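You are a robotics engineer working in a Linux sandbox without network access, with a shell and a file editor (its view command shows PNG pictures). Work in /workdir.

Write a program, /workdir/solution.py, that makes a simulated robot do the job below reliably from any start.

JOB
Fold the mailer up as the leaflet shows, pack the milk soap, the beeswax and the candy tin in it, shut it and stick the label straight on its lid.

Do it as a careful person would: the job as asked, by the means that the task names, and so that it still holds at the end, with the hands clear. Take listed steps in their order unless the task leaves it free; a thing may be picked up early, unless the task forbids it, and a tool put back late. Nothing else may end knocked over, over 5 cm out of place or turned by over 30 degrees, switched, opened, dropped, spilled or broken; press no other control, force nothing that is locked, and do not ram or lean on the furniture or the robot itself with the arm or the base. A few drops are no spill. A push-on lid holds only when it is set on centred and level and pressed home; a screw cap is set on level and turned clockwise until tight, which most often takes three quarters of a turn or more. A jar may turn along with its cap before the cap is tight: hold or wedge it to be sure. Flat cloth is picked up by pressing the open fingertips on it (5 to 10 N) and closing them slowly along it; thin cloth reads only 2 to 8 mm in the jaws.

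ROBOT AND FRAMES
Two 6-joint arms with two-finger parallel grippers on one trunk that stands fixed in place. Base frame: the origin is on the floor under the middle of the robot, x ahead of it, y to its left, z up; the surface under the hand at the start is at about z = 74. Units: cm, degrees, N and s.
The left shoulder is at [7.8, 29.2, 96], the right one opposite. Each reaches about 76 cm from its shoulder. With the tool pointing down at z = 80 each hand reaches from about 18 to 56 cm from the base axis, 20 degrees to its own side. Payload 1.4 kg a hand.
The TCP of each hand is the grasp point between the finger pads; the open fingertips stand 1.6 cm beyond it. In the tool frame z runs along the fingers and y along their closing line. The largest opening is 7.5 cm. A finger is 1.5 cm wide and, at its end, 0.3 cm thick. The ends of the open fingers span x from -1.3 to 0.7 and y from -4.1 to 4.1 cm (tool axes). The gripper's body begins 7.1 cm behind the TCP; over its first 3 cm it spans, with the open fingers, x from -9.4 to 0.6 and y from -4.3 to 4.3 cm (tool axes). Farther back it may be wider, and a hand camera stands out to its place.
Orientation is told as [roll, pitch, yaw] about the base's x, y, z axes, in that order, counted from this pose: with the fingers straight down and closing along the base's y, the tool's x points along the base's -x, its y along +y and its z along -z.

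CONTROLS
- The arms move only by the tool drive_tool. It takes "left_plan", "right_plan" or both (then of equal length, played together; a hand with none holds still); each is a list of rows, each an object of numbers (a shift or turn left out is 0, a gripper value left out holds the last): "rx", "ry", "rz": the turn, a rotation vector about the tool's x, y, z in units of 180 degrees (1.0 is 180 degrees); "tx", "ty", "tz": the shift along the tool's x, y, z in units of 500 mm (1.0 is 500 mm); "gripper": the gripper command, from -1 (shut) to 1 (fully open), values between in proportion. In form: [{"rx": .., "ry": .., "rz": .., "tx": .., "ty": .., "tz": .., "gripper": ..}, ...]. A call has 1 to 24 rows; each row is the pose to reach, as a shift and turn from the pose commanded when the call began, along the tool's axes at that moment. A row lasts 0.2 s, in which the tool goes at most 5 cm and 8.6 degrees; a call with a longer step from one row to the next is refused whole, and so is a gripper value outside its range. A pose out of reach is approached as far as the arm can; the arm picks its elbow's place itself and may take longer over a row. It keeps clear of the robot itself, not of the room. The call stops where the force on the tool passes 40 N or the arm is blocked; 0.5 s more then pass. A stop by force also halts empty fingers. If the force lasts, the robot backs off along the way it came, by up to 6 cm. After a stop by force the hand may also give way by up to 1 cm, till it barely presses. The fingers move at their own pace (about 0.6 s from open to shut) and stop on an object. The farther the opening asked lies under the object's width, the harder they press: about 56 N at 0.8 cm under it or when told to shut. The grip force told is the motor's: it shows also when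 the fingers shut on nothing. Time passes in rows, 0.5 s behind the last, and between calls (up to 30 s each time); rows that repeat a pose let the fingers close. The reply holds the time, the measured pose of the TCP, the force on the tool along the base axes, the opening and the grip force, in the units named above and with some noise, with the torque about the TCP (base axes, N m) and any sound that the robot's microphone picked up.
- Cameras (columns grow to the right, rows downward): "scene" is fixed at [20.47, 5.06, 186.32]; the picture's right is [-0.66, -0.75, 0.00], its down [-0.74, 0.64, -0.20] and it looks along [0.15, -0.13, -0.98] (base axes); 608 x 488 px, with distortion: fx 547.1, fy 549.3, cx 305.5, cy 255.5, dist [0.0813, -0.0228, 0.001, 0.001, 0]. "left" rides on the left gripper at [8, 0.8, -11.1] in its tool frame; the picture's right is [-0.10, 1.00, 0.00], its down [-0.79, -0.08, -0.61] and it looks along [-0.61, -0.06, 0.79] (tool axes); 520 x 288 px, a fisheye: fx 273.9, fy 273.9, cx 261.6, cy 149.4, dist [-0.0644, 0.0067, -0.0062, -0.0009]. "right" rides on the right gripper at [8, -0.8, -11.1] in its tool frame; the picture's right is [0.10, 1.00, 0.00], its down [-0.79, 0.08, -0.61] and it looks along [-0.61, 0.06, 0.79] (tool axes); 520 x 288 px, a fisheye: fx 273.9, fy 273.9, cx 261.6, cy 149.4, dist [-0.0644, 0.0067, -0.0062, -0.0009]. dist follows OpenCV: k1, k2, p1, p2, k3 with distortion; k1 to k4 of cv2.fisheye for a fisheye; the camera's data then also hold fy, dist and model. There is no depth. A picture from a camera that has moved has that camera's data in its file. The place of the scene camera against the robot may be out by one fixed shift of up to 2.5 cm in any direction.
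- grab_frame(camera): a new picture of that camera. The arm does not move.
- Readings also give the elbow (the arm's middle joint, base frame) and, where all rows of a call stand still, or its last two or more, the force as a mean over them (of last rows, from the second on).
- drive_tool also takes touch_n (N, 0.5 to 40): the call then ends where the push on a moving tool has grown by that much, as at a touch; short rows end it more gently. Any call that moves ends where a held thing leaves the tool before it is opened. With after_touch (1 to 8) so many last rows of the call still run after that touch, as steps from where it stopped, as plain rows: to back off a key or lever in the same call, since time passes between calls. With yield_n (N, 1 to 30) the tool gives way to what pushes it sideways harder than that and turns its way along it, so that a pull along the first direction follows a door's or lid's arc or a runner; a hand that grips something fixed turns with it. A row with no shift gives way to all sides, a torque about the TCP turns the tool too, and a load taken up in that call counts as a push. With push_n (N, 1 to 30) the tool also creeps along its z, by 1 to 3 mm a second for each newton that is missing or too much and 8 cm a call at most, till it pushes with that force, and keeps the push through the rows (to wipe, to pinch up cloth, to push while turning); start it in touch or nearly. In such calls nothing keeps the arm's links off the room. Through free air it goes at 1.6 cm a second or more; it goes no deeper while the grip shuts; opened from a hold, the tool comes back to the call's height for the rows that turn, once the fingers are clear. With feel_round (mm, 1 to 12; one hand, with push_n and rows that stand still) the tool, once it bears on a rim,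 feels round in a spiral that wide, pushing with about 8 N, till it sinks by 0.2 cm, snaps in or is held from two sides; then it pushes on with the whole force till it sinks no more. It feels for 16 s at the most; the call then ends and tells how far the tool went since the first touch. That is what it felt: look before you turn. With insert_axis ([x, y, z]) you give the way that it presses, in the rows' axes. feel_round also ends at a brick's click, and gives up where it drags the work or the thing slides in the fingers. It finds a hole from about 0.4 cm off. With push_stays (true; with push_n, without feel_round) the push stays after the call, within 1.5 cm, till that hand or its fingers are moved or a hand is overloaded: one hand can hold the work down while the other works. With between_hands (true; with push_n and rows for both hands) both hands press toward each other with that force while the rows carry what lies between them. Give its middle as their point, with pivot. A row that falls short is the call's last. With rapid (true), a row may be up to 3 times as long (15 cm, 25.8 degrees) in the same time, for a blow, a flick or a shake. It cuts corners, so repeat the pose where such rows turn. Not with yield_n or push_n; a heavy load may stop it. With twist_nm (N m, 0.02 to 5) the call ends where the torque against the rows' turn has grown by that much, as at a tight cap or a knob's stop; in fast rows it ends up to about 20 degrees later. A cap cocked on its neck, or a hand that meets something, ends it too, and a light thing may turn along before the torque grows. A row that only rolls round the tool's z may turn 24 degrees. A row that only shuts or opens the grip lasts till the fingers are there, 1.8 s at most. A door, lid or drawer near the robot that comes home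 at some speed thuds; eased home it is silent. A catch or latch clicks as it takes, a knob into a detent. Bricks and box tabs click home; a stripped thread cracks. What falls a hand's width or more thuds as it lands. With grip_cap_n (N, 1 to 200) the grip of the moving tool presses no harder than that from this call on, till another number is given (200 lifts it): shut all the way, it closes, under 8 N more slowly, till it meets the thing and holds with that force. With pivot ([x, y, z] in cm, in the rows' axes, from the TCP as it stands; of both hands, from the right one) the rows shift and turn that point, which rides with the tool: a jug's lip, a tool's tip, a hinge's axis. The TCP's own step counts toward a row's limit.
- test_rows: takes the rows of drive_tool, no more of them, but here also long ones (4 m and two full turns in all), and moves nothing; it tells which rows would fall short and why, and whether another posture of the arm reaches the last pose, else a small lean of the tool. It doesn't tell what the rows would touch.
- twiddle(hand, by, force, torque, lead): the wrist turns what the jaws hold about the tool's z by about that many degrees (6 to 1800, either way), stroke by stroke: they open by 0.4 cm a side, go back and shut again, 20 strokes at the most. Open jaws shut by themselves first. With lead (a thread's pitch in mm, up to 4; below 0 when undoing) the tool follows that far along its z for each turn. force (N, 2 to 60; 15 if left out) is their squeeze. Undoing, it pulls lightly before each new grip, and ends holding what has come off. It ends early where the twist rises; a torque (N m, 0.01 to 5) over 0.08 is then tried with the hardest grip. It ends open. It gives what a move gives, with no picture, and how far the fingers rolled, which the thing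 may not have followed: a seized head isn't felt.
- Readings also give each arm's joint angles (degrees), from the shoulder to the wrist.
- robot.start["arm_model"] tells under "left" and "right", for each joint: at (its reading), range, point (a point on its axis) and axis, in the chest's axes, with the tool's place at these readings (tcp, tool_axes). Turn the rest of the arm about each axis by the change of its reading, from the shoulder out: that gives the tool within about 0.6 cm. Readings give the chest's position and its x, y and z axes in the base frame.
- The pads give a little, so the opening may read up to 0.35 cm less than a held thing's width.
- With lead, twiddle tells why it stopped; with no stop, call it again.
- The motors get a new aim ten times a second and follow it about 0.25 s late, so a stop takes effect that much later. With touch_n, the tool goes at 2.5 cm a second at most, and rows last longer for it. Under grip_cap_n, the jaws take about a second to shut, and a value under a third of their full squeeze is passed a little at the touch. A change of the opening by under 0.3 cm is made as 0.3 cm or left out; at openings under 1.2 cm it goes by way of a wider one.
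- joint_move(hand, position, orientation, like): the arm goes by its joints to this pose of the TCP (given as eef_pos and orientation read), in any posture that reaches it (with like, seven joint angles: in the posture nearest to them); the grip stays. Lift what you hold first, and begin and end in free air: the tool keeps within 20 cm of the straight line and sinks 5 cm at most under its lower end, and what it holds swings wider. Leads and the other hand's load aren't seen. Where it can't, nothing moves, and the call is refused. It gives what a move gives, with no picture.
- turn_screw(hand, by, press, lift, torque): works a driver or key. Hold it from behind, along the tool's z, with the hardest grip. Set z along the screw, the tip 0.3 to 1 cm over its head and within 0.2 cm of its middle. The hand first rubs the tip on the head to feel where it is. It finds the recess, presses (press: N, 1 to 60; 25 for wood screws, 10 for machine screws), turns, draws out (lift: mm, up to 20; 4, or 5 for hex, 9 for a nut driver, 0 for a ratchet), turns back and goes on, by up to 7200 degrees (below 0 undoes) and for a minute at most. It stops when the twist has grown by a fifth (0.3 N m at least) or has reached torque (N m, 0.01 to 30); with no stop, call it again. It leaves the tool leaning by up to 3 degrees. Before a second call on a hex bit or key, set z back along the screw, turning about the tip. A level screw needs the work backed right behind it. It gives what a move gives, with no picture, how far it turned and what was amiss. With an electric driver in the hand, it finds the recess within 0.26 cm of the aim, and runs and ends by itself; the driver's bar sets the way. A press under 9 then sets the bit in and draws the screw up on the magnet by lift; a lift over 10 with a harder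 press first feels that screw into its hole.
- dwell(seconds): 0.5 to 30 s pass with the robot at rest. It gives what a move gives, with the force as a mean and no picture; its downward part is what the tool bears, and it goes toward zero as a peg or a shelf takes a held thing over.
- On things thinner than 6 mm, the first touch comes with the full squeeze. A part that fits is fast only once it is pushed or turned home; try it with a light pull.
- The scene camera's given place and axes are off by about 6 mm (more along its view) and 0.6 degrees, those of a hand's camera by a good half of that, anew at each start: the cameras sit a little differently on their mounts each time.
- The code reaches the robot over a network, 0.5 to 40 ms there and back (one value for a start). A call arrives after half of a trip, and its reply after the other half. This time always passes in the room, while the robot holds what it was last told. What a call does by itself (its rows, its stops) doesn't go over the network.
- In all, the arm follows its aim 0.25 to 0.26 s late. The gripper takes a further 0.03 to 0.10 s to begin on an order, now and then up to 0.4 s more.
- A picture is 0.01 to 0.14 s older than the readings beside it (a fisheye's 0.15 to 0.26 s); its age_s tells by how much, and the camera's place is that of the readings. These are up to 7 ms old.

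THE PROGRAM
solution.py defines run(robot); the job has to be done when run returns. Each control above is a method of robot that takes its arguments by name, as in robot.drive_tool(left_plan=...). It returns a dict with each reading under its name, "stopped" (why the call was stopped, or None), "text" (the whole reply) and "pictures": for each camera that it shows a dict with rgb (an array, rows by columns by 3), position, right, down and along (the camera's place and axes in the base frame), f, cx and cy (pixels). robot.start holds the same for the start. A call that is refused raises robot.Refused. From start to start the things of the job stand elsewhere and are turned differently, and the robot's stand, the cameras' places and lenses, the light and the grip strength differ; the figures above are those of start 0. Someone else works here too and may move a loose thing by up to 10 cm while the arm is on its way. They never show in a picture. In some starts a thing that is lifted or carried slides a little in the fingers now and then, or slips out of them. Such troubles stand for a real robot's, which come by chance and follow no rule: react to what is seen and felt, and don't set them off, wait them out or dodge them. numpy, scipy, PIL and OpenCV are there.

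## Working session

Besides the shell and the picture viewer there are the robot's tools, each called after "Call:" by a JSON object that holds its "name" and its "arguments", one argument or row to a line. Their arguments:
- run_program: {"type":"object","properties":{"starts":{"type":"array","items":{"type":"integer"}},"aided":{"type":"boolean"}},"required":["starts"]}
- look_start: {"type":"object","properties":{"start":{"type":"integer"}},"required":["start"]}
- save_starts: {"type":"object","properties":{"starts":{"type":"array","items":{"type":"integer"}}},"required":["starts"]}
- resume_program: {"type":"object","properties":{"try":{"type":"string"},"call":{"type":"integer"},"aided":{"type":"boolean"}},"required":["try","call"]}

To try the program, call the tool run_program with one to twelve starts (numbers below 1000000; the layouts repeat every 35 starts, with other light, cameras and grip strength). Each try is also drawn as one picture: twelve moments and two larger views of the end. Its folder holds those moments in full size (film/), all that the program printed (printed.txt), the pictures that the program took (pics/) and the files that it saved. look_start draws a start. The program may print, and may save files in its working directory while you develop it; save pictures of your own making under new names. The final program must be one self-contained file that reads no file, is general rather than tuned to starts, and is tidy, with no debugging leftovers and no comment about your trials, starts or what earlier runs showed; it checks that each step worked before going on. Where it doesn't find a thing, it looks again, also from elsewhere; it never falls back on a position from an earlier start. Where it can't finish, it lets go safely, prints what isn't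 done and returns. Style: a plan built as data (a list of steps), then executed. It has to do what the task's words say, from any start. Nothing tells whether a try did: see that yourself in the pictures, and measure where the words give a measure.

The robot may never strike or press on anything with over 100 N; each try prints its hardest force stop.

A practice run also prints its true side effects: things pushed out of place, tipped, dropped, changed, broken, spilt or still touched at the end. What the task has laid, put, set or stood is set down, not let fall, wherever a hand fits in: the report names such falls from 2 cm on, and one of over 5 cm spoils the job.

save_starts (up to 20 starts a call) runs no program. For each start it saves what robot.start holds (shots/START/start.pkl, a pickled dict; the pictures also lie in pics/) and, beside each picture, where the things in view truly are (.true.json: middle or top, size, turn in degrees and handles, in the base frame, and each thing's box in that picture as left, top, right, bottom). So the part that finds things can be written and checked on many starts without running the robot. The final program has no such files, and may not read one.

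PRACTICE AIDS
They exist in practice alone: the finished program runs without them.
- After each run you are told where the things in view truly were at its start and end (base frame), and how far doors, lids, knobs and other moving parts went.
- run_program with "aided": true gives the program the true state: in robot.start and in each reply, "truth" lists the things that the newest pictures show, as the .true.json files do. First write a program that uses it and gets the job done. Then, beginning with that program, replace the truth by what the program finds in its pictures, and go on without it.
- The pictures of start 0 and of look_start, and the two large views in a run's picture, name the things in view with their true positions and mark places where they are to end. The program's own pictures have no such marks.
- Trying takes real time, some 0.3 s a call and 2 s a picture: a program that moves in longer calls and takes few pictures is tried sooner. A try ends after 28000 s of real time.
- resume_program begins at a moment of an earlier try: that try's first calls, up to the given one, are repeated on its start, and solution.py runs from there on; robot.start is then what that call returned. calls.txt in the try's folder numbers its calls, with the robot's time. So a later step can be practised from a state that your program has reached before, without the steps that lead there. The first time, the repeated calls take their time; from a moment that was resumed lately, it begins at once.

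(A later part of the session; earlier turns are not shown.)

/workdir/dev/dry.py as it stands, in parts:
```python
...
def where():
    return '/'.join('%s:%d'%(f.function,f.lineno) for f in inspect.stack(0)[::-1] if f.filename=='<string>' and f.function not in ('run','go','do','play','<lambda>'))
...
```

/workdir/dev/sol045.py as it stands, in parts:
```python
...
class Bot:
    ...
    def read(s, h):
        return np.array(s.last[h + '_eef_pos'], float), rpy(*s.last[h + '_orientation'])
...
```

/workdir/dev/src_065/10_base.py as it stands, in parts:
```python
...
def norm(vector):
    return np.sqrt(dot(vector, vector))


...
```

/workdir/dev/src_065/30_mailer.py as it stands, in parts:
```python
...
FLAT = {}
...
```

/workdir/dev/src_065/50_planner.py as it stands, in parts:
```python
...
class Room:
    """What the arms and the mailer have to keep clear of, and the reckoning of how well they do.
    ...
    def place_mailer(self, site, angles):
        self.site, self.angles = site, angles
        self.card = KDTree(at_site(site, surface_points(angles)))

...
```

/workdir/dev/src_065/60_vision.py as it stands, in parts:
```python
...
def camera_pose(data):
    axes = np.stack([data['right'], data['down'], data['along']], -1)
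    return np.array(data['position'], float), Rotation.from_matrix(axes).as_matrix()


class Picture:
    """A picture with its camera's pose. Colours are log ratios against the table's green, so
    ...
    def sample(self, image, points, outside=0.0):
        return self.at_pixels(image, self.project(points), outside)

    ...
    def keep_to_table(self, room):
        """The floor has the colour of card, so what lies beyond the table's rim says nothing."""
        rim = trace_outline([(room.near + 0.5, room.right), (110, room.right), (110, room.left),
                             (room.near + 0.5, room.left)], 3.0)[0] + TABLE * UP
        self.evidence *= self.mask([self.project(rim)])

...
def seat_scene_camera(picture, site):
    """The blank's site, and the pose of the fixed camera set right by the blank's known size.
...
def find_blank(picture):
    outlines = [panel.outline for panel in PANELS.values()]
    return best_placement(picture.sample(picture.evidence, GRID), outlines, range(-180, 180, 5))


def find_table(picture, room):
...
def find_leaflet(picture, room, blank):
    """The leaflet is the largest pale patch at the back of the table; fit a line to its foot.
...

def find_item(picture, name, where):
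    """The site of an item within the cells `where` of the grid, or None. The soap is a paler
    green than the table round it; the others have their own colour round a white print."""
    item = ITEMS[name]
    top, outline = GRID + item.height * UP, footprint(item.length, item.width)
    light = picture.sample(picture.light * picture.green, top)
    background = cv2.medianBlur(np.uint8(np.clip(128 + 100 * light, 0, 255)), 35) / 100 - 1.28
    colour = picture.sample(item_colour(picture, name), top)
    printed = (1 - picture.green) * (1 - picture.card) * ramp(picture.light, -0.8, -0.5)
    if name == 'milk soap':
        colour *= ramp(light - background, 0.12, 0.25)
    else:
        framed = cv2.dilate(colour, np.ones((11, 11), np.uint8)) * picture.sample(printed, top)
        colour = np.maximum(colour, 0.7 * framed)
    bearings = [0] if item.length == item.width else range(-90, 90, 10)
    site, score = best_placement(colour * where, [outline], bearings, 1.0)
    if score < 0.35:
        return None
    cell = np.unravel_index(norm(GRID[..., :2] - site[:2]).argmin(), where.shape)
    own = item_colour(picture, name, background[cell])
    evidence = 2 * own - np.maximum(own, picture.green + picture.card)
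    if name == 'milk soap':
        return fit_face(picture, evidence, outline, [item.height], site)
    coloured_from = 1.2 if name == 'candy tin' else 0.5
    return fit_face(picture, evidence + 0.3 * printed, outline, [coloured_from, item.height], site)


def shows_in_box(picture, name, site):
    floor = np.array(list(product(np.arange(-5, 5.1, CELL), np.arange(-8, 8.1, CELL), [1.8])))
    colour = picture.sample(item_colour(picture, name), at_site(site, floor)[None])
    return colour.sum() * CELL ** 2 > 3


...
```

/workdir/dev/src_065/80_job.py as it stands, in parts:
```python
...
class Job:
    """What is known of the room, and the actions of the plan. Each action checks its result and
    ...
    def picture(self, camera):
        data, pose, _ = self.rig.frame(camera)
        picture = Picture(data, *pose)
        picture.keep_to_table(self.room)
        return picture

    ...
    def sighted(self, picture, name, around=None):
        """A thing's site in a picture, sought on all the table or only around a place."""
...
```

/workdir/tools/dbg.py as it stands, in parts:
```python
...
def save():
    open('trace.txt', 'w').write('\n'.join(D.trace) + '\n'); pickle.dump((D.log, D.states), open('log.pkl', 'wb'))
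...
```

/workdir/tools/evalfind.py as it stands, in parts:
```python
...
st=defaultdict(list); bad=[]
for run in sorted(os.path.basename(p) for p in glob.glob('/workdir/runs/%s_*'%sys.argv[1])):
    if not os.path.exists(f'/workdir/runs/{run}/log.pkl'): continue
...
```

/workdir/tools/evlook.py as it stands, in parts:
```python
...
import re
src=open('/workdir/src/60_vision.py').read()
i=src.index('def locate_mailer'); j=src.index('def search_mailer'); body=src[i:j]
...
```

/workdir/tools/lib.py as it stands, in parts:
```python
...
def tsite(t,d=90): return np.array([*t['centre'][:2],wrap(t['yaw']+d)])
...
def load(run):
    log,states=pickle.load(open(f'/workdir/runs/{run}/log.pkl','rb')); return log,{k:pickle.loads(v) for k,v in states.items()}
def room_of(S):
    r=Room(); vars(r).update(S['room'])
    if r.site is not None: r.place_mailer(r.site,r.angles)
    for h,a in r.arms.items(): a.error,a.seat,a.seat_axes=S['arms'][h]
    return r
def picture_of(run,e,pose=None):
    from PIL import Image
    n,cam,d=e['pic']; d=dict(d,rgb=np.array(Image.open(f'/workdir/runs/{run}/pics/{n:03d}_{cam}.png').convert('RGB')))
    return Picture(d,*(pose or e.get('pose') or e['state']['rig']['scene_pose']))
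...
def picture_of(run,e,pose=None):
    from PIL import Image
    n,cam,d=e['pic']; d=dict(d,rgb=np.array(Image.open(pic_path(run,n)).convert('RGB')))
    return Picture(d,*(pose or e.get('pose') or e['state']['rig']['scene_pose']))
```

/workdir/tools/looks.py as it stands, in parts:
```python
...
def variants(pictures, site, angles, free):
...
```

```bash
cd /workdir; sed -n 1,95p src/80_job.py; sed -n 200,262p src/80_job.py; sed -n 420,560p src/80_job.py
```

```text
# ---------------------------------------------------------------- the job

RESTING, STOWED = 45, 85   # how far an arm swings out: clear of the mailer, or of the whole table
BOX_LEANS = (30, 26, 34, 22, 38)
ANY_LEAN = range(0, 51, 5)
NUDGE = np.array([1.2, 1.2, 5])   # a site that changes by more than this has moved


class Job:
    """What is known of the room, and the actions of the plan. Each action checks its result and
    raises Trouble if it is wanting; called again, it goes on from the state that it finds."""

    def __init__(self, robot):
        self.room = Room()
        self.rig = Rig(robot, self.room.arms)
        self.sights = {hand: [] for hand in HANDS}
        self.holder, self.held_at, self.carried, self.label_hold = None, None, None, None
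        self.packed, self.clicked, self.failed_grips = [], [], Counter()
        self.overview, self.loose, self.tries = None, (), 0
        self.upset = self.closing = False
        _, y, z = self.rig.scene_pose[0]   # a scene camera that stands aside looks past one arm
        self.in_the_way = [hand for hand in HANDS if SIGN[hand] * y > (z - TABLE) / 2]

    def angle(self, crease):
        return self.room.angles.get(crease, 0)

    # ------------------------------------------------------------ moving

    def travel(self, hand, goal):
        start = self.rig.aimed[hand]
        if norm(goal.point - start.point) + norm(turn_between(goal.axes, start.axes)) > 0.5:
            others = self.rig.hulls(OTHER[hand])
            self.rig.follow({hand: find_way(self.room, hand, start, goal, others, self.tries)})

    def park(self, hand, swing=None):
        swing = swing or (STOWED if hand in self.in_the_way else RESTING)
        self.travel(hand, self.room.arms[hand].parked(swing, self.rig.aimed[hand].width))

    def rest(self):
        for hand in HANDS:
            if not (self.holder and self.holder.hand == hand):
                self.park(hand)
                if hand in self.rig.unsure:
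                    self.rig.synchronise(hand)

    def play(self, script, site):
        """Play a script that is written in the frame of a site (None: of the room)."""
        for entry in script:
            match entry:
                case Move():
                    self.rig.move(entry, site)
                case Travel(hand, None):
                    self.park(hand)
                case Travel(hand, goal):
                    self.travel(hand, goal if site is None else placed_goal(site, goal))
                case Scoop():
                    self.scoop(entry, site)
                case Seat(moves) if 'click' not in self.rig.heard:
                    self.play(moves, site)
                case Wait(seconds):
                    self.rig.call('dwell', seconds=seconds)
                case Folded(angles):
                    self.room.place_mailer(self.room.site, {**self.room.angles, **angles})
                case Glance():
                    self.glance()
                case Holding(hand, least, most) if not least <= self.rig.opening(hand) <= most:
                    raise Trouble(f'the {hand} hand is {self.rig.opening(hand)} cm open')

    def scoop(self, entry, site):
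        """A finger that has lost the edge is held back by it instead of sliding underneath."""
        for _ in range(5):
            self.play(entry.moves, site)
            lag = self.rig.aimed[entry.hand].point - self.rig.contact(entry.hand)
            if lag @ frame(site)[0] @ entry.ahead < 1.1:
                return
            self.rig.move(entry.undo, site)
        raise Trouble('the finger does not get under the card')

    def hold(self, holder):
        """Change to this hold on the mailer, or to none."""
        if self.holder is not holder:
            if self.holder:
                self.play(self.holder.leave, self.held_at)
                self.holder = None
            self.rest()
            if holder:
                self.play(holder.take, self.room.site)
                self.holder, self.held_at = holder, self.room.site

    def back_off(self):
        """After trouble: put down what is carried, open the fingers, draw back and park."""
        self.holder, self.upset = None, self.room.site is not None
        actions = self.unload, self.draw_back, self.park, self.rig.synchronise
        for action, hand in product(actions, HANDS):
            try:
            self.room.items = {name: self.find(name, picture)
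                               for name in ITEMS if name not in self.packed}
        self.upset = False

    def survey(self):
        room, rig = self.room, self.rig
        for hand in HANDS:
            rig.synchronise(hand)
        for hand in sorted(HANDS, key=lambda hand: -SIGN[hand] * rig.aimed[hand].point[1]):
            self.park(hand, STOWED + (0, 20, -20)[self.tries % 3])
        data = rig.frame('scene')[0]
        picture = Picture(data, *camera_pose(data))
        find_table(picture, room)
        picture.keep_to_table(room)
        site, rig.scene_pose, agreeing = seat_scene_camera(picture, find_blank(picture)[0])
        if agreeing < 80:
            raise Trouble('the blank is not to be seen')
        room.place_mailer(site, FLAT)
        picture = self.overview = Picture(data, *rig.scene_pose)
        find_table(picture, room)
        find_leaflet(picture, room, site)
        room.label = self.find('label', picture)
        room.items = {name: self.find(name, picture) for name in ITEMS}

    def calibrate(self, views):
        """Learn how each arm's readings are off from its camera's views of the flat blank."""
        for hand, arm in self.room.arms.items():
            site, sights, fresh = self.room.site, self.sights[hand], []
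            for goal in choose_views(self.room, hand, at_site(site, 5 * X[None])[0],
                                     views + min(self.tries, 3), [sight.q for sight in sights]):
                self.travel(hand, goal)
                fresh.append(sight_of_blank(*self.rig.frame(hand), self.room))
            self.park(hand)
            self.look()
            if norm((self.room.site - site) / [0.5, 0.5, 1.5]) > 1:
                raise Trouble('the blank has moved')
            sights += filter(None, fresh)
            if len(sights) < 3 or calibrate(arm, sights) < 0.7 * len(sights):
                sights.clear()
                raise Trouble(f'the views of the {hand} hand do not agree')
            self.rig.adopt(hand, self.rig.sent[hand])

    # ------------------------------------------------------------ folding

    def grips(self):
        """The named grips in which the mailer can be moved as it now is, and their approaches."""
        if self.room.angles:
            return {hand: partial(by_front_wall, hand) for hand in HANDS}, [(2.6,)]
        return {(k, spin): partial(in_notches, self.room.arms, notches, spin)
                for k, notches in enumerate(NOTCH_PAIRS) for spin in (60, -30)}, NOTCH_APPROACH

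    def bring(self, facing, scripts):
        """Take the mailer to where the hands can play these scripts, and clear the items away.
        Where it has stopped short of its target, the next shift leads it on by as much."""
        room, rows = self.room, [row for script in scripts for row in moments(script)]
        if self.angle('lid') > 20:
            return
        self.loose, lead = ('back',) if room.angles else (), ZERO
        for attempt in range(9):
            slack = min(room.slack(rows, room.site).min(), room.mailer_slack(room.site[None])[0])
            if slack >= 0.4:
                return self.clear_way(rows, [room.site], [])
            grips, approaches = self.grips()
        if name not in self.packed:
            raise Trouble(f'the {name} is not in the box')

    # ------------------------------------------------------------ the lid

    def look_at_lid(self):
        """From above alone, the angles of the lid and of its flap cannot be told apart."""
        self.rest()
        side_view = self.side_view('right', 55, height=7)
        self.look(self.picture('scene'), side_view)

    def wings_inside(self):
        """A low lid hides the wings that are inside, and spreads those that are not."""
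        lid, wing = self.angle('lid'), min(self.angle(hand + ' wing') for hand in HANDS)
        return lid > 30 and wing > np.interp(lid, [40, 60, 80], [74, 50, 30])

    def flap_inside(self):
        x, _, z = on_panel('tuck', self.room.angles, *PANELS['tuck'].outline[0])
        return x > -WALL_X - np.interp(self.angle('lid'), [65, 80], [1, 3]) and z < LID_TOP - 1

    def closing_script(self):
        """The script that shuts the lid from the state that it is in."""
        lid, tuck = self.room.angles.get('lid', -4), np.clip(self.angle('tuck'), 0, 90)
        if not self.wings_inside():
            most = 56 if lid < 25 else 92
            twisted = {hand: min(self.angle(hand + ' wing'), most) for hand in HANDS}
            return fold_wings(lid, tuck, twisted) + fold_tuck(tuck) + lower_flap() + press_lid()
        if not self.flap_inside():
            return reach_flap(min(lid, 44), tuck) + fold_tuck(tuck) + lower_flap() + press_lid()
        return [Travel('right', shifted(on_lid(60), 2 * UP)), Glance(), *press_lid()]

    def shut(self):
        self.hold(None)
        self.closing, self.loose = True, ('lid', 'tuck', 'left wing', 'right wing')
        if self.angle('lid') > 47 and not (self.wings_inside() and self.flap_inside()):
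            self.play(raise_lid(self.room.angles), self.room.site)
            self.look_at_lid()
        self.play(self.closing_script(), self.room.site)
        self.look_at_lid()
        if not (self.wings_inside() and self.flap_inside()):
            raise Trouble('the wings and the flap are not all inside the box')
        if self.angle('lid') < max(80 - 4 * self.tries, 72):
            raise Trouble(f'the lid stands at only {self.angle("lid"):.0f} degrees')
        self.loose = ()
        self.room.place_mailer(self.room.site, SHUT_BOX)
        self.look()

    # ------------------------------------------------------------ the label

    def labelled(self):
        """With both hands away: how the label lies on the lid, or None."""
        self.rest()
        picture = self.picture('scene')
        self.look(picture)
        return fit_label(picture, self.room.site, np.eye(3), LID_TOP * UP)

    def fetch_label(self):
        room = self.room
        if self.carried or self.label_hold and self.labelled() is not None:
            return
        self.park('right', STOWED)
        room.label = self.find('label', self.picture('scene'))
        hold, pitch, pull = choose_peeling(room, self.failed_grips)
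        approach, *pinching, drawing_off = peel_label(hold, pitch, pull)
        self.failed_grips[hold, pitch] += 1
        self.play([approach], room.label)
        if self.tries < 2 and feeder_has_moved(self.picture('scene'), room.label):
            self.failed_grips[hold, pitch] -= 1
            raise Trouble('the label has moved')
        self.play(pinching, room.label)
        self.carried, self.label_hold = 'label', hold
        self.play([drawing_off], room.label)

    def lay_label(self):
        """Hold the label over the lid, see how it sits in the fingers and lay it to suit."""
        room = self.room
        if not self.carried:
            return
        pitch = choose_laying(room, self.label_hold)[0]
        approach, *laying = lay_label(self.label_hold, pitch)
        self.play([approach], room.site)
        plane = label_over_lid(pitch, 3)[1:]
        change = fit_label(self.glance(), room.site, *plane)
        if change is None or self.in_the_way:
            closer = fit_label(self.side_view('left', 25, height=12), room.site, *plane)
            change = change if closer is None else closer
        self.carried = None
        if change is None:
            raise Trouble('the label is not in the fingers')
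        site = room.site - change[2] * UP
        self.play(laying, site - frame(site)[0] @ (change * [0.8, 1, 0]))
        if self.labelled() is None:
            self.carried = 'label'
            raise Trouble('the label has not stayed on the lid')

    def press_label(self):
        self.play(press_label(), self.room.site)
        change = self.labelled()
        if change is None:
            raise Trouble('the label is not on the lid')
        print(f'The label lies {norm(change[:2]):.1f} cm off the middle of the lid, '
              f'turned by {abs(change[2]):.0f} degrees.')


# ---------------------------------------------------------------- the plan

# `action` is a method of Job; after a failure the plan goes on from so many steps `back`.
Step = namedtuple('Step', 'name action arguments back', defaults=((), 0))
TRIES, PATIENCE = 6, 2000   # tries of one step; seconds after which no step is tried again

BASE_HOLD = base_hold()
WALL_HOLD = {hand: wall_hold(hand) for hand in HANDS}
END_WALLS = [lift_front_wall(), BASE_HOLD.bear + lift_back_wall() + fold_back_wall(),
             fold_front_wall(), WALL_HOLD['left'].take]
CLOSING = [fold_wings(-4, 0, dict.fromkeys(HANDS, 0)) + fold_tuck(0) + lower_flap() + press_lid(),
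           lay_label(LabelHold(0, -1), 30) + press_label()]


def side_steps(hand, back_wall_free):
    """The steps for one side. The back wall gives way until the first side holds it."""
    holder = WALL_HOLD[OTHER[hand]]
    ears, back, lift, roll = scripts = [write(hand) for write in (
        fold_ears, right_back_wall, lift_side_wall, roll_side_wall)]

    def upright(least):
        step = Step('stand the back wall upright', Job.fold, (holder, back, {'back': least}))
        return [step] if back_wall_free else []

    before, after = upright((78, 72)), upright((84, 78))
    return [
        Step(f'place the mailer for its {hand} side', Job.bring,
             (0, [sum(scripts, holder.take + holder.bear), click_side_wall(hand)])),
        *before,
        Step(f'fold the {hand} ears in', Job.fold,
             (holder, ears, {hand + ' front ear': (45, -90), hand + ' back ear': (62, 50)}),
             len(before)),
        *after,
        Step(f'lift the {hand} wall', Job.fold, (holder, lift, {hand + ' outer': (25, 20)})),
        Step(f'roll the {hand} wall over the ears', Job.roll, (holder, hand), 1 + len(after)),
        Step(f'click the {hand} wall home', Job.click, (hand,), 1)]
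```

```bash
cd /workdir; ls runs/066_start260/pics | grep png | tail -62 | tr '\n' ' '; grep grab_frame runs/066_start260/calls.txt | tail -62 | tr '\n' ';'
```

```text
323_scene.png 327_scene.png 340_scene.png 350_scene.png 369_scene.png 374_scene.png 377_scene.png 384_scene.png 386_scene.png 390_scene.png 397_left.png 403_scene.png 414_scene.png 418_left.png 424_scene.png 435_scene.png 439_left.png 445_scene.png 454_scene.png 458_scene.png 502_right.png 504_scene.png 511_right.png 513_scene.png 516_scene.png 529_right.png 531_scene.png 533_scene.png 566_right.png 568_scene.png 576_right.png 579_scene.png 582_scene.png 596_right.png 599_scene.png 602_scene.png 635_right.png 639_scene.png 647_right.png 650_scene.png 653_scene.png 667_right.png 670_scene.png 673_scene.png 706_right.png 709_scene.png 717_right.png 720_scene.png 723_scene.png 737_right.png 740_scene.png 743_scene.png 776_right.png 779_scene.png 787_right.png 790_scene.png 793_scene.png 808_right.png 811_scene.png 814_scene.png 847_right.png 850_scene.png 291 694.3 s grab_frame;295 700.4 s grab_frame;308 733.6 s grab_frame;318 757.9 s grab_frame;337 794.5 s grab_frame;342 804.1 s grab_frame;345 811.2 s grab_frame;352 824.3 s grab_frame;354 831.5 s grab_frame;358 836.0 s grab_frame;365 848.8 s grab_frame;371 859.5 s grab_frame;382 883.8 s grab_frame;386 890.3 s grab_frame;392 900.8 s grab_frame;403 923.3 s grab_frame;407 929.3 s grab_frame;413 939.3 s grab_frame;422 955.8 s grab_frame;426 969.9 s grab_frame;469 1052.7 s grab_frame;471 1057.2 s grab_frame;478 1066.4 s grab_frame;480 1070.7 s grab_frame;483 1078.4 s grab_frame;496 1108.4 s grab_frame;498 1112.8 s grab_frame;500 1118.8 s grab_frame;532 1179.2 s grab_frame;534 1183.5 s grab_frame;542 1195.3 s grab_frame;545 1202.1 s grab_frame;548 1209.5 s grab_frame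;562 1242.5 s grab_frame;565 1249.3 s grab_frame;568 1256.4 s grab_frame;601 1318.9 s grab_frame;604 1325.7 s grab_frame;612 1337.5 s grab_frame;615 1344.4 s grab_frame;618 1352.0 s grab_frame;632 1385.2 s grab_frame;635 1392.0 s grab_frame;638 1399.5 s grab_frame;671 1462.3 s grab_frame;674 1469.3 s grab_frame;682 1481.2 s grab_frame;685 1488.0 s grab_frame;688 1495.3 s grab_frame;702 1531.2 s grab_frame;705 1538.1 s grab_frame;708 1545.2 s grab_frame;741 1609.0 s grab_frame;744 1616.2 s grab_frame;752 1628.0 s grab_frame;755 1634.9 s grab_frame;758 1642.5 s grab_frame;773 1678.5 s grab_frame;776 1685.5 s grab_frame;779 1693.0 s grab_frame;812 1757.5 s grab_frame;815 1764.3 s grab_frame;
```

```bash
cd /workdir; cat > /tmp/s261.py <<'E'
exec(open('/workdir/tools/lib.py').read())
from PIL import Image
def data(run,n):
    j=json.load(open(f'/workdir/runs/{run}/pics/{n}.json'))
    j['rgb']=np.array(Image.open(f'/workdir/runs/{run}/pics/{n}.png').convert('RGB')); return j
run='066_start261'
d=data(run,'006_scene'); print({k:v for k,v in d.items() if k!='rgb'})
P=Picture(d,*camera_pose(d)); r=Room(); find_table(P,r); P.keep_to_table(r)
site,pose,n=seat_scene_camera(P,find_blank(P)[0]); r.place_mailer(site,FLAT); P=Picture(d,*pose); find_table(P,r); find_leaflet(P,r,site)
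print(site,r.near,r.left,r.right)
j=Job.__new__(Job); j.room=r
bp=best_placement
def spy(ev,*a):
    out=bp(ev,*a); print('   best',out); spy.ev=ev; return out
best_placement=spy
ims=[]
for n in ['006_scene','066_scene','079_scene','092_scene']:
    d=data(run,n); P=Picture(d,*pose); P.keep_to_table(r)
    print(n,j.sighted(P,'milk soap')); ims.append(spy.ev[::-1,::-1])
Image.fromarray(np.uint8(np.vstack([np.hstack(ims[:2]),np.hstack(ims[2:])])*255)).resize((1280,720),0).save('/tmp/ev.png')
E
python3 /tmp/s261.py
```

```text
{'position': [37.63, 13.66, 185.1], 'right': [0.3182, -0.948, 0.0], 'down': [-0.9362, -0.3143, -0.1571], 'along': [0.149, 0.05, -0.9876], 'f': 447.6, 'cx': 305.5, 'cy': 255.5, 'fy': 449.4, 'dist': [0.0813, -0.0228, 0.001, 0.001, 0], 'model': 'radial', 'age_s': 0.037}
[ 46.91  20.1  -17.46] 35.5 74.0 -60.0
   best (array([38., 36., 80.]), np.float32(0.5224222))
006_scene [38.8 40.  84. ]
   best (array([38., 36., 80.]), np.float32(0.52294135))
066_scene [38.8 40.  84. ]
   best (array([37.5, 35.5, 50. ]), np.float32(0.5400195))
079_scene [40.3 39.7 46. ]
   best (array([37.5, 35.5, 50. ]), np.float32(0.5296941))
092_scene [40.3 39.7 46. ]
```

```bash
cd /workdir; python3 - <<'E'
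from PIL import Image
d='runs/066_start260/pics/'
sc=['454','458','504','513','531','568','599','639']
rt=['502','511','529','566','596','635']
W=Image.new('RGB',(1920,2*400+2*355))
for i,n in enumerate(sc): W.paste(Image.open(d+n+'_scene.png').crop((230,90,410,240)).resize((480,400),Image.LANCZOS),(480*(i%4),400*(i//4)))
for i,n in enumerate(rt): W.paste(Image.open(d+n+'_right.png').resize((640,355),Image.LANCZOS),(640*(i%3),800+355*(i//3)))
W.save('/tmp/m260.png')
E
```

```text
(no output)
```

View /tmp/m260.png

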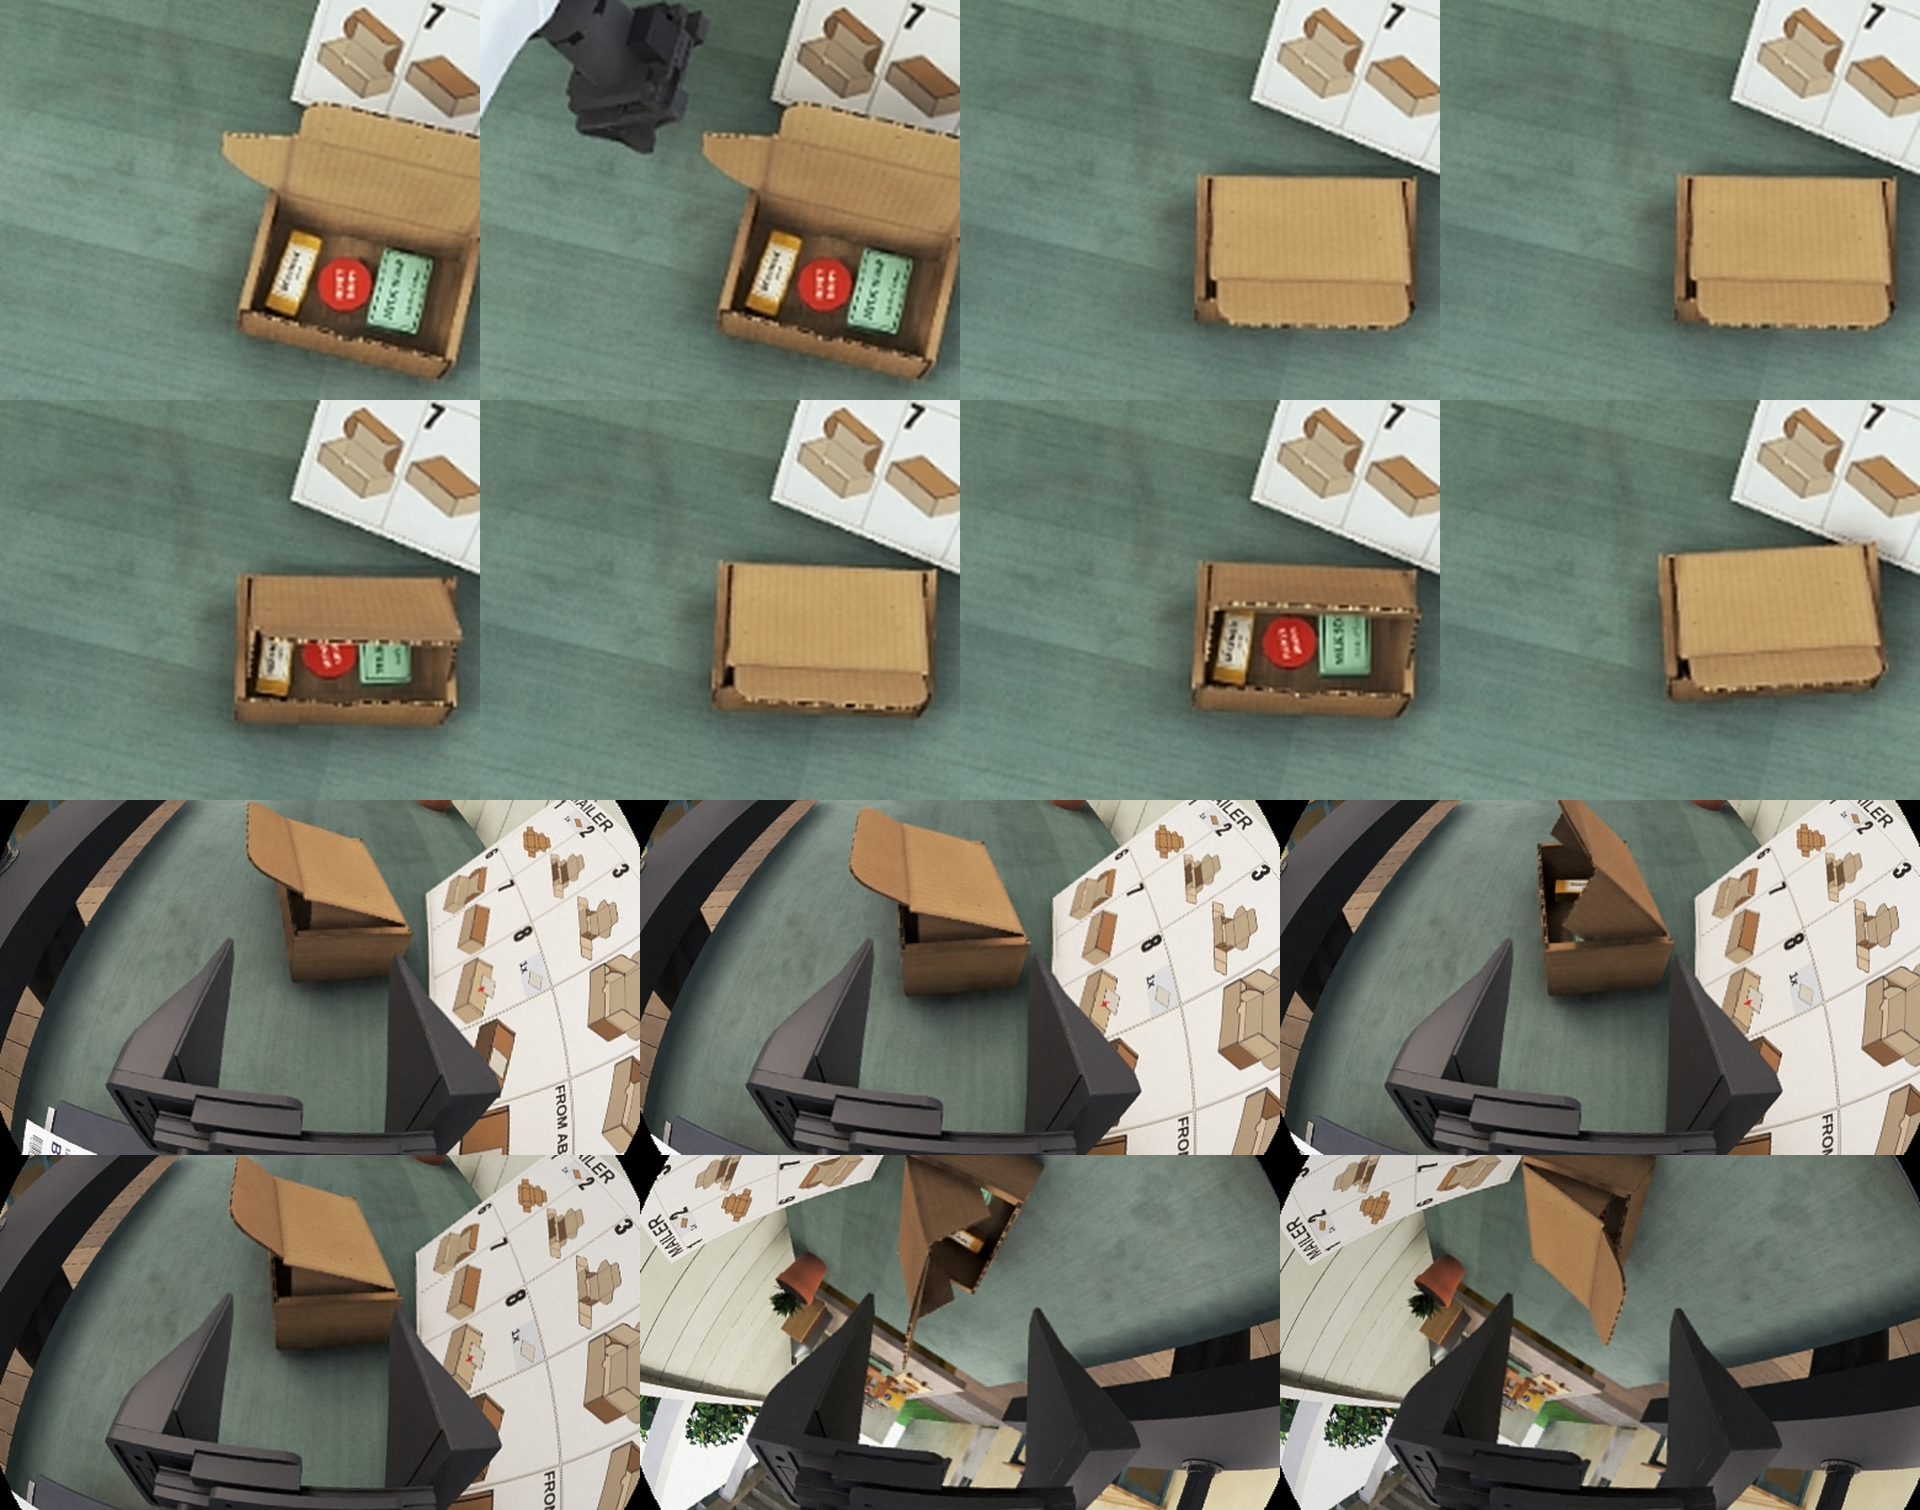

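View /tmp/ev.png

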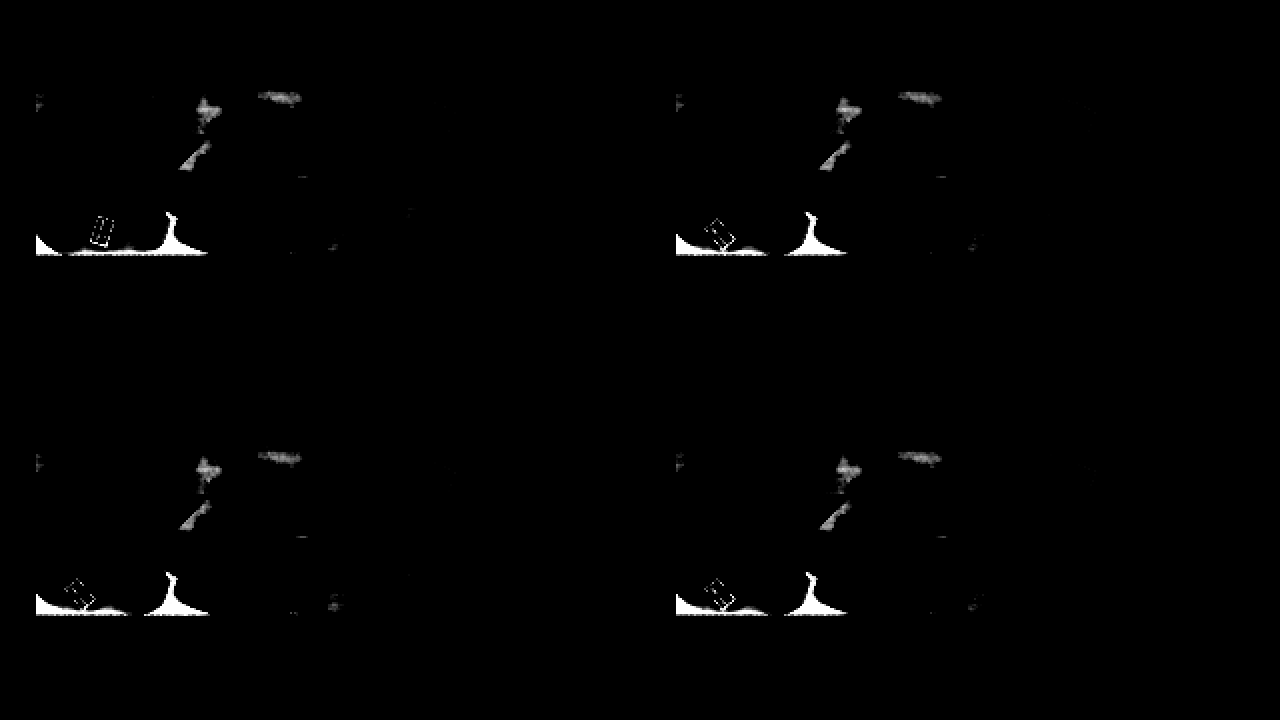

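```bash
cd /workdir; ls -d runs/*/log.pkl | sed 's/runs.//; s/_.*//' | sort | uniq -c | tail -20 | tr '\n' ';'; echo; ls shots | wc -l; ls shots | tr '\n' ' '; cat >> /tmp/s261.py <<'E'
d=data(run,'006_scene'); P=Picture(d,*pose)
for nm,(u,v) in dict(soap=(153,257),table=(205,280),table2=(120,230),label=(495,268),arm=(40,420),wax=(272,153),leaf=(440,75)).items():
    s=np.s_[v-5:v+6,u-5:u+6]
    print(nm,np.median(d['rgb'][s].reshape(-1,3),0),[round(float(np.median(x[s])),2) for x in (P.red,P.blue,P.light,P.green,P.white,P.card)])
E
python3 /tmp/s261.py | tail -7
```

```text
      4 012;      1 014;      1 015;     12 046;     12 047;      1 048;     12 049;      1 050;      1 051;     12 052;     12 053;      1 054;      1 055;      1 056;      1 057;      1 058;     12 059;      6 060;      1 061;     12 062;
55
0 1 10 11 12 13 133 14 15 16 17 18 19 2 20 200 201 202 203 204 205 206 207 208 209 21 210 211 212 213 214 215 216 217 218 22 23 24 25 26 27 28 29 3 30 31 32 33 34 4 5 6 7 8 9 soap [237. 255. 243.] [0.06, 0.13, 0.58, 0.17, 0.83, 0.0]
table [172. 192. 168.] [0.04, 0.05, 0.32, 1.0, 0.0, 0.0]
table2 [173. 194. 168.] [0.04, 0.04, 0.33, 1.0, 0.0, 0.0]
label [255. 255. 255.] [0.14, 0.18, 0.55, 0.0, 1.0, 0.0]
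arm [203. 177. 134.] [0.28, -0.1, 0.22, 0.0, 0.28, 1.0]
wax [255. 255. 240.] [0.15, 0.13, 0.58, 0.0, 1.0, 0.0]
leaf [254. 253. 245.] [0.15, 0.15, 0.56, 0.0, 1.0, 0.0]
```

```bash
cd /workdir; cat > /tmp/variants.py <<'E'
import inspect
SRC=open('/workdir/src/60_vision.py').read()
a=SRC.index('def find_item'); b=SRC.index('def shows_in_box'); OLD=SRC[a:b]
line="    background = cv2.medianBlur(np.uint8(np.clip(128 + 100 * light, 0, 255)), 35) / 100 - 1.28\n"
assert line in OLD
def table_light(light, green):
    levels = np.uint8(np.clip(128 + 100 * light, 0, 255))
    chequer = np.uint8(np.indices(light.shape).sum(0) % 2 * 255)
    return cv2.medianBlur(np.where(green > 0.9, levels, chequer), 35) / 100 - 1.28
V={}
for k,new in dict(old=line,
  masked="    background = table_light(light, picture.sample(picture.green, top))\n",
  both=line+"    background = np.maximum(background, table_light(light, picture.sample(picture.green, top)))\n").items():
    exec(OLD.replace(line,new)); V[k]=find_item
_bp=best_placement
def best_placement(*a):
    global LAST
    out=_bp(*a); LAST=float(out[1]); return out
def all_variants(j,P,name,around=None):
    global find_item
    out={}
    for k,f in V.items():
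        find_item=f; out[k]=(j.sighted(P,name,around),LAST)
    return out
E
cat > /tmp/reg.py <<'E'
exec(open('/workdir/tools/lib.py').read()); exec(open('/tmp/variants.py').read())
cv2.setNumThreads(1)
rows=[]; t0=time.time()
for run in sorted((os.path.basename(p) for k in sys.argv[2:] for p in glob.glob('/workdir/runs/%s_*'%k)),reverse=True):
    if time.time()-t0>150: break
    if not os.path.exists(f'/workdir/runs/{run}/log.pkl'): continue
    try: log,_=load(run)
    except Exception as ex: print(run,'skip',repr(ex)[:60]); continue
    seen=set()
    for e in log:
        if e['kind']!='sighted' or e['name']!='milk soap' or e['name'] not in e['things']: continue
        n=e['name']; T=tsite(e['things'][n],0); M=tsite(e['things']['mailer'])
        if norm(T[:2]-M[:2])<9: continue
        key=(e['pic'][1],tuple(T.round()))
        if key in seen and e['pic'][1]=='scene': continue
        seen.add(key); r=room_of(e['state'])
        P=picture_of(run,e); P.keep_to_table(r); j=Job.__new__(Job); j.room=r
        T2=T+np.r_[r.site[:2]-M[:2],0]
        rows.append((run,e['pic'][:2],T2,all_variants(j,P,n,None if e['pic'][1]=='scene' else T2)))
pickle.dump(rows,open(sys.argv[1],'wb')); print(len(rows),len({r[0] for r in rows}))
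E
(python3 /tmp/reg.py /tmp/r1.pkl 062 053 047 & python3 /tmp/reg.py /tmp/r2.pkl 059 052 049 ; wait) 2>&1 | tail -20
cat > /tmp/sum.py <<'E'
import pickle,numpy as np,collections
np.set_printoptions(precision=1,suppress=True)
rows=sum((pickle.load(open(f,'rb')) for f in ('/tmp/r1.pkl','/tmp/r2.pkl')),[])
def verdict(f,T):
    if f is None: return 'none'
    d=np.r_[f[:2]-T[:2],(f[2]-T[2]+90)%180-90]
    return 'ok' if np.linalg.norm(d/[1.2,1.2,10])<=1 else 'off' if np.linalg.norm(d[:2])<3 else 'WRONG'
for k in rows[0][3]:
    print(k,sorted(collections.Counter((r[1][1],verdict(r[3][k][0],r[2])) for r in rows).items()))
    for cam in('scene','left'): print('   ',cam,np.percentile([r[3][k][1]*100 for r in rows if r[1][1]==cam],[0,1,5,50]))
for r in rows:
    v=[verdict(x[0],r[2]) for x in r[3].values()]
    if len(set(v))>1: print(r[0],r[1],r[2],v,[round(x[1],2) for x in r[3].values()])
E
python3 /tmp/sum.py
```

```text
94 24
136 36
old [(('left', 'none'), 4), (('left', 'off'), 1), (('left', 'ok'), 108), (('scene', 'WRONG'), 1), (('scene', 'none'), 4), (('scene', 'off'), 1), (('scene', 'ok'), 111)]
    scene [ 4.4  6.8 43.  79.1]
    left [ 0.   8.6 48.7 80.8]
masked [(('left', 'none'), 4), (('left', 'off'), 2), (('left', 'ok'), 107), (('scene', 'none'), 5), (('scene', 'off'), 1), (('scene', 'ok'), 111)]
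    scene [ 1.6  3.6 42.7 78.5]
    left [ 0.   2.4 54.9 81.3]
both [(('left', 'none'), 4), (('left', 'off'), 2), (('left', 'ok'), 107), (('scene', 'none'), 5), (('scene', 'off'), 1), (('scene', 'ok'), 111)]
    scene [ 0.7  1.9 42.5 78.5]
    left [ 0.   1.1 48.1 80.3]
062_start40 (46, 'scene') [  41.5   56.1 -143. ] ['WRONG', 'none', 'none'] [0.36, 0.25, 0.25]
053_start10 (101, 'left') [55.  47.2 20. ] ['ok', 'off', 'off'] [0.82, 0.81, 0.81]
```

```bash
cd /workdir; python3 - <<'E'
import pickle,numpy as np
np.set_printoptions(precision=2,suppress=True)
rows=sum((pickle.load(open(f,'rb')) for f in ('/tmp/r1.pkl','/tmp/r2.pkl')),[])
for r in rows:
    o,m=r[3]['old'][0],r[3]['masked'][0]
    if o is not None and m is not None and np.linalg.norm((o-m)/[.3,.3,3])>1: print(r[0],r[1],r[2],o,m)
E
cat > /tmp/reg2.py <<'E'
exec(open('/workdir/tools/lib.py').read()); exec(open('/tmp/variants.py').read()); del V['both']
cv2.setNumThreads(1)
from PIL import Image
def data(f):
    j=json.load(open(f[:-3]+'json')); j['rgb']=np.array(Image.open(f).convert('RGB')); return j
runs=sorted(glob.glob('/workdir/runs/06[346]_*'))[int(sys.argv[1])::2]; n=0
for run in runs:
    fs=sorted(glob.glob(run+'/pics/*_scene.png'))[1:]
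    d=data(fs[0]); P=Picture(d,*camera_pose(d)); r=Room(); find_table(P,r); P.keep_to_table(r)
    site,pose,_=seat_scene_camera(P,find_blank(P)[0]); r.place_mailer(site,FLAT); P=Picture(d,*pose); find_table(P,r); find_leaflet(P,r,site)
    j=Job.__new__(Job); j.room=r
    for f in fs[:6]+fs[6:30:4]:
        P=Picture(data(f),*pose); P.keep_to_table(r); out=all_variants(j,P,'milk soap'); n+=1
        (o,so),(m,sm)=out['old'],out['masked']
        if (o is None)!=(m is None) or o is not None and norm((o-m)/[.5,.5,5])>1: print(os.path.basename(run),os.path.basename(f),o,round(so,2),'->',m,round(sm,2),flush=True)
print(n,'pictures')
E
timeout 240 python3 /tmp/reg2.py 0 > /tmp/a0 2>&1 & timeout 240 python3 /tmp/reg2.py 1 > /tmp/a1 2>&1; wait; cat /tmp/a0 /tmp/a1; cat tools/build.py; sed -n 560,640p src/80_job.py
```

```text
062_start54 (330, 'left') [41.6  60.32 39.  ] [42.4 60.4 40. ] [42.4 60.5 36.5]
053_start10 (101, 'left') [55.03 47.25 20.  ] [55.65 48.05 20.  ] [55.95 48.15 19.5 ]
053_start1 (58, 'scene') [  53.19   51.35 -154.  ] [52.8 51.5 27.5] [52.9 51.4 23. ]
059_start28 (39, 'left') [ 40.61  25.12 -20.  ] [ 40.1  25.3 -22. ] [ 40.    25.65 -19.5 ]
049_start3 (40, 'left') [ 45.82  31.36 -56.  ] [ 46.   31.6 -53. ] [ 45.9  31.6 -57. ]
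063_start70 254_scene.png [ 29.3  41.4 -21.5] 0.59 -> [46.35 50.   30.  ] 0.66
063_start78 126_scene.png [43.6 44.4 16. ] 0.63 -> None 0.16
063_start78 151_scene.png [ 30.  -12.7  -8. ] 0.62 -> None 0.15
063_start78 175_scene.png [ 29.8 -12.2   2. ] 0.63 -> None 0.18
063_start88 269_scene.png [39.8 60.  37. ] 0.72 -> [39.8  59.85 42.  ] 0.68
064_start106 082_scene.png [ 25.3  32.5 -76. ] 0.63 -> [49.7 54.  31. ] 0.47
064_start106 154_scene.png [ 23.7   36.95 -76.5 ] 0.68 -> [ 23.5   37.55 -72.  ] 0.54
064_start106 207_scene.png [51.2 55.  30. ] 0.5 -> [ 49.7  55.3 -42. ] 0.45
064_start132 077_scene.png [23.6 49.7 46.5] 0.47 -> [37.7 60.  43. ] 0.46
064_start132 180_scene.png [22.8 49.6 48. ] 0.48 -> [37.7 60.  43. ] 0.45
064_start132 293_scene.png [23.4 50.6 42. ] 0.57 -> [37.7 60.  43. ] 0.38
064_start138 077_scene.png [30.4 71.6 -8. ] 0.7 -> None 0.06
064_start138 125_scene.png [32.2 71.6  8. ] 0.7 -> None 0.18
064_start138 166_scene.png [30.2 71.6 -5. ] 0.71 -> None 0.27
064_start138 210_scene.png [31.3 71.6 -8. ] 0.69 -> None 0.11
064_start138 275_scene.png [31.3 71.6 -8. ] 0.71 -> None 0.05
066_start200 119_scene.png [48.  38.2 20. ] 0.51 -> None 0.06
066_start200 148_scene.png [ 47.7  39.6 -93. ] 0.58 -> None 0.23
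066_start200 253_scene.png [21.9  50.15  8.  ] 0.55 -> None 0.05
066_start200 352_scene.png [49.  40.6 80. ] 0.37 -> None 0.02
066_start258 095_scene.png [ 27.8  46.2 118. ] 0.42 -> [ 27.6  46.  -52. ] 0.41
066_start258 186_scene.png [58.1  6.4 76. ] 0.4 -> [ 27.6  46.1 -57. ] 0.39
216 pictures
063_start71 100_scene.png [50.   56.85  4.  ] 0.44 -> None 0.17
063_start71 155_scene.png [25.8 49.  16. ] 0.51 -> [45.9 53.7 30. ] 0.44
063_start71 202_scene.png [21.3 46.4 58. ] 0.4 -> None 0.04
063_start73 180_scene.png [47.45 55.95 33.  ] 0.84 -> [47.5 56.  38.5] 0.84
063_start73 291_scene.png [47.45 55.95 33.  ] 0.83 -> [47.5 56.  38.5] 0.84
063_start76 097_scene.png [52.   61.25 23.  ] 0.55 -> None 0.15
063_start76 125_scene.png [23.3  40.65 23.  ] 0.5 -> None 0.07
063_start76 177_scene.png [22.5  44.15 90.  ] 0.52 -> [ 43.45  56.4  -14.  ] 0.43
064_start112 061_scene.png [27.4 38.4 69. ] 0.75 -> [27.05 38.15 61.5 ] 0.76
064_start130 177_scene.png [54.8 51.8 28. ] 0.87 -> [54.8  51.75 22.  ] 0.89
064_start137 083_scene.png [ 32.   56.  -81.5] 0.53 -> None 0.08
064_start139 169_scene.png [51.3 63.8 20. ] 0.64 -> None 0.16
066_start214 099_scene.png [23.35 36.55 62.  ] 0.56 -> None 0.18
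066_start214 202_scene.png [20. 45.  0.] 0.64 -> None 0.14
066_start214 250_scene.png [19.3 44.5 96. ] 0.64 -> None 0.32
066_start259 221_scene.png [24.9 60.6 29. ] 0.73 -> None 0.09
066_start261 006_scene.png [38.8 40.  84. ] 0.52 -> None 0.09
066_start261 066_scene.png [38.8 40.  84. ] 0.52 -> None 0.08
066_start261 079_scene.png [40.3 39.7 46. ] 0.54 -> None 0.06
066_start261 092_scene.png [40.3 39.7 46. ] 0.53 -> None 0.08
066_start261 110_scene.png [40.3 39.7 46. ] 0.54 -> None 0.05
207 pictures
# build.py -> final;  build.py "STOP=3; TR=2" [from RUN:STEP[:occ] ...] -> debug (snapshot picked by robot time)
import glob,sys,pickle,base64,zlib,re,os
s=''.join(open(f).read() for f in sorted(glob.glob('/workdir/src/[0-9]*.py'))).rstrip()+'\n'
a=sys.argv[1:]
if a:
    s+='\n\n'+a[0]+'\n'
    if 'from' in a:
        S=[]
        for r in a[a.index('from')+1:]:
            r=r.split(':'); states=pickle.load(open(f'/workdir/runs/{r[0]}/log.pkl','rb'))[1]
            key=sorted(k for k in states if k[0]==int(r[1]))[int(r[2]) if len(r)>2 else 0]
            t=[float(l.split()[1]) for l in open(f'/workdir/runs/{r[0]}/calls.txt') if l.split()[0]==str(key[1])]
            S.append((t[0],key[0],states[key])); print('resume',r[0],'call',key[1],'t',t)
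        s+='import pickle,base64,zlib\nFROMS=pickle.loads(zlib.decompress(base64.b64decode(%r)))\n'%base64.b64encode(zlib.compress(pickle.dumps(S))).decode()
    s+=open('/workdir/tools/dbg.py').read()
    if os.path.exists('/workdir/tools/exp.py'): s+=open('/workdir/tools/exp.py').read(); print('WITH exp.py')
open('/workdir/solution.py','w').write(s); compile(s,'s','exec'); print(len(s.splitlines()),'lines')


PLAN = [
    Step('find the blank, the items and the label', Job.survey),
    Step('calibrate the arms', Job.calibrate, (4,)),
    Step('turn the blank across the table', Job.bring, (90, END_WALLS)),
    Step('calibrate the arms again', Job.calibrate, (5,)),
    Step('lift the front wall', Job.fold, (None, lift_front_wall(), {'front': (12, 10)})),
    Step('lift the back wall', Job.fold, (BASE_HOLD, lift_back_wall(), {'back': (30, 25)})),
    Step('fold the back wall up', Job.crease, (BASE_HOLD, fold_back_wall, 'back', (75, 70))),
    Step('fold the front wall up', Job.crease, (None, fold_front_wall, 'front', (72, 65))),
    *side_steps('right', back_wall_free=True),
    *side_steps('left', back_wall_free=False),
    Step('place the box for packing', Job.bring, (0, CLOSING)),
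    *[Step(f'pack the {name}', Job.pack, (name,)) for name in ITEMS],
    Step('place the box for closing', Job.bring, (0, CLOSING)),
    Step('shut the lid with its wings and its flap inside', Job.shut, back=1),
    Step('peel the label off', Job.fetch_label),
    Step('lay the label on the lid', Job.lay_label, back=1),
    Step('press the label down', Job.press_label)]


def run(robot):
    job, failures, index = Job(robot), Counter(), 0
    while index < len(PLAN):
        step, job.tries = PLAN[index], failures[index]
        try:
            if job.upset:
                job.take_stock()
            step.action(job, *step.arguments)
            index += 1
        except MISHAPS as trouble:
            print(f'Trouble in "{step.name}": {trouble}')
            job.back_off()
            failures[index] += 1
            if failures[index] >= TRIES or job.rig.reply['time'] > PATIENCE:
                print('Not done:', '; '.join(step.name for step in PLAN[index:]))
                return
            index -= step.back
    print('The mailer is folded, packed, shut and labelled.')
```

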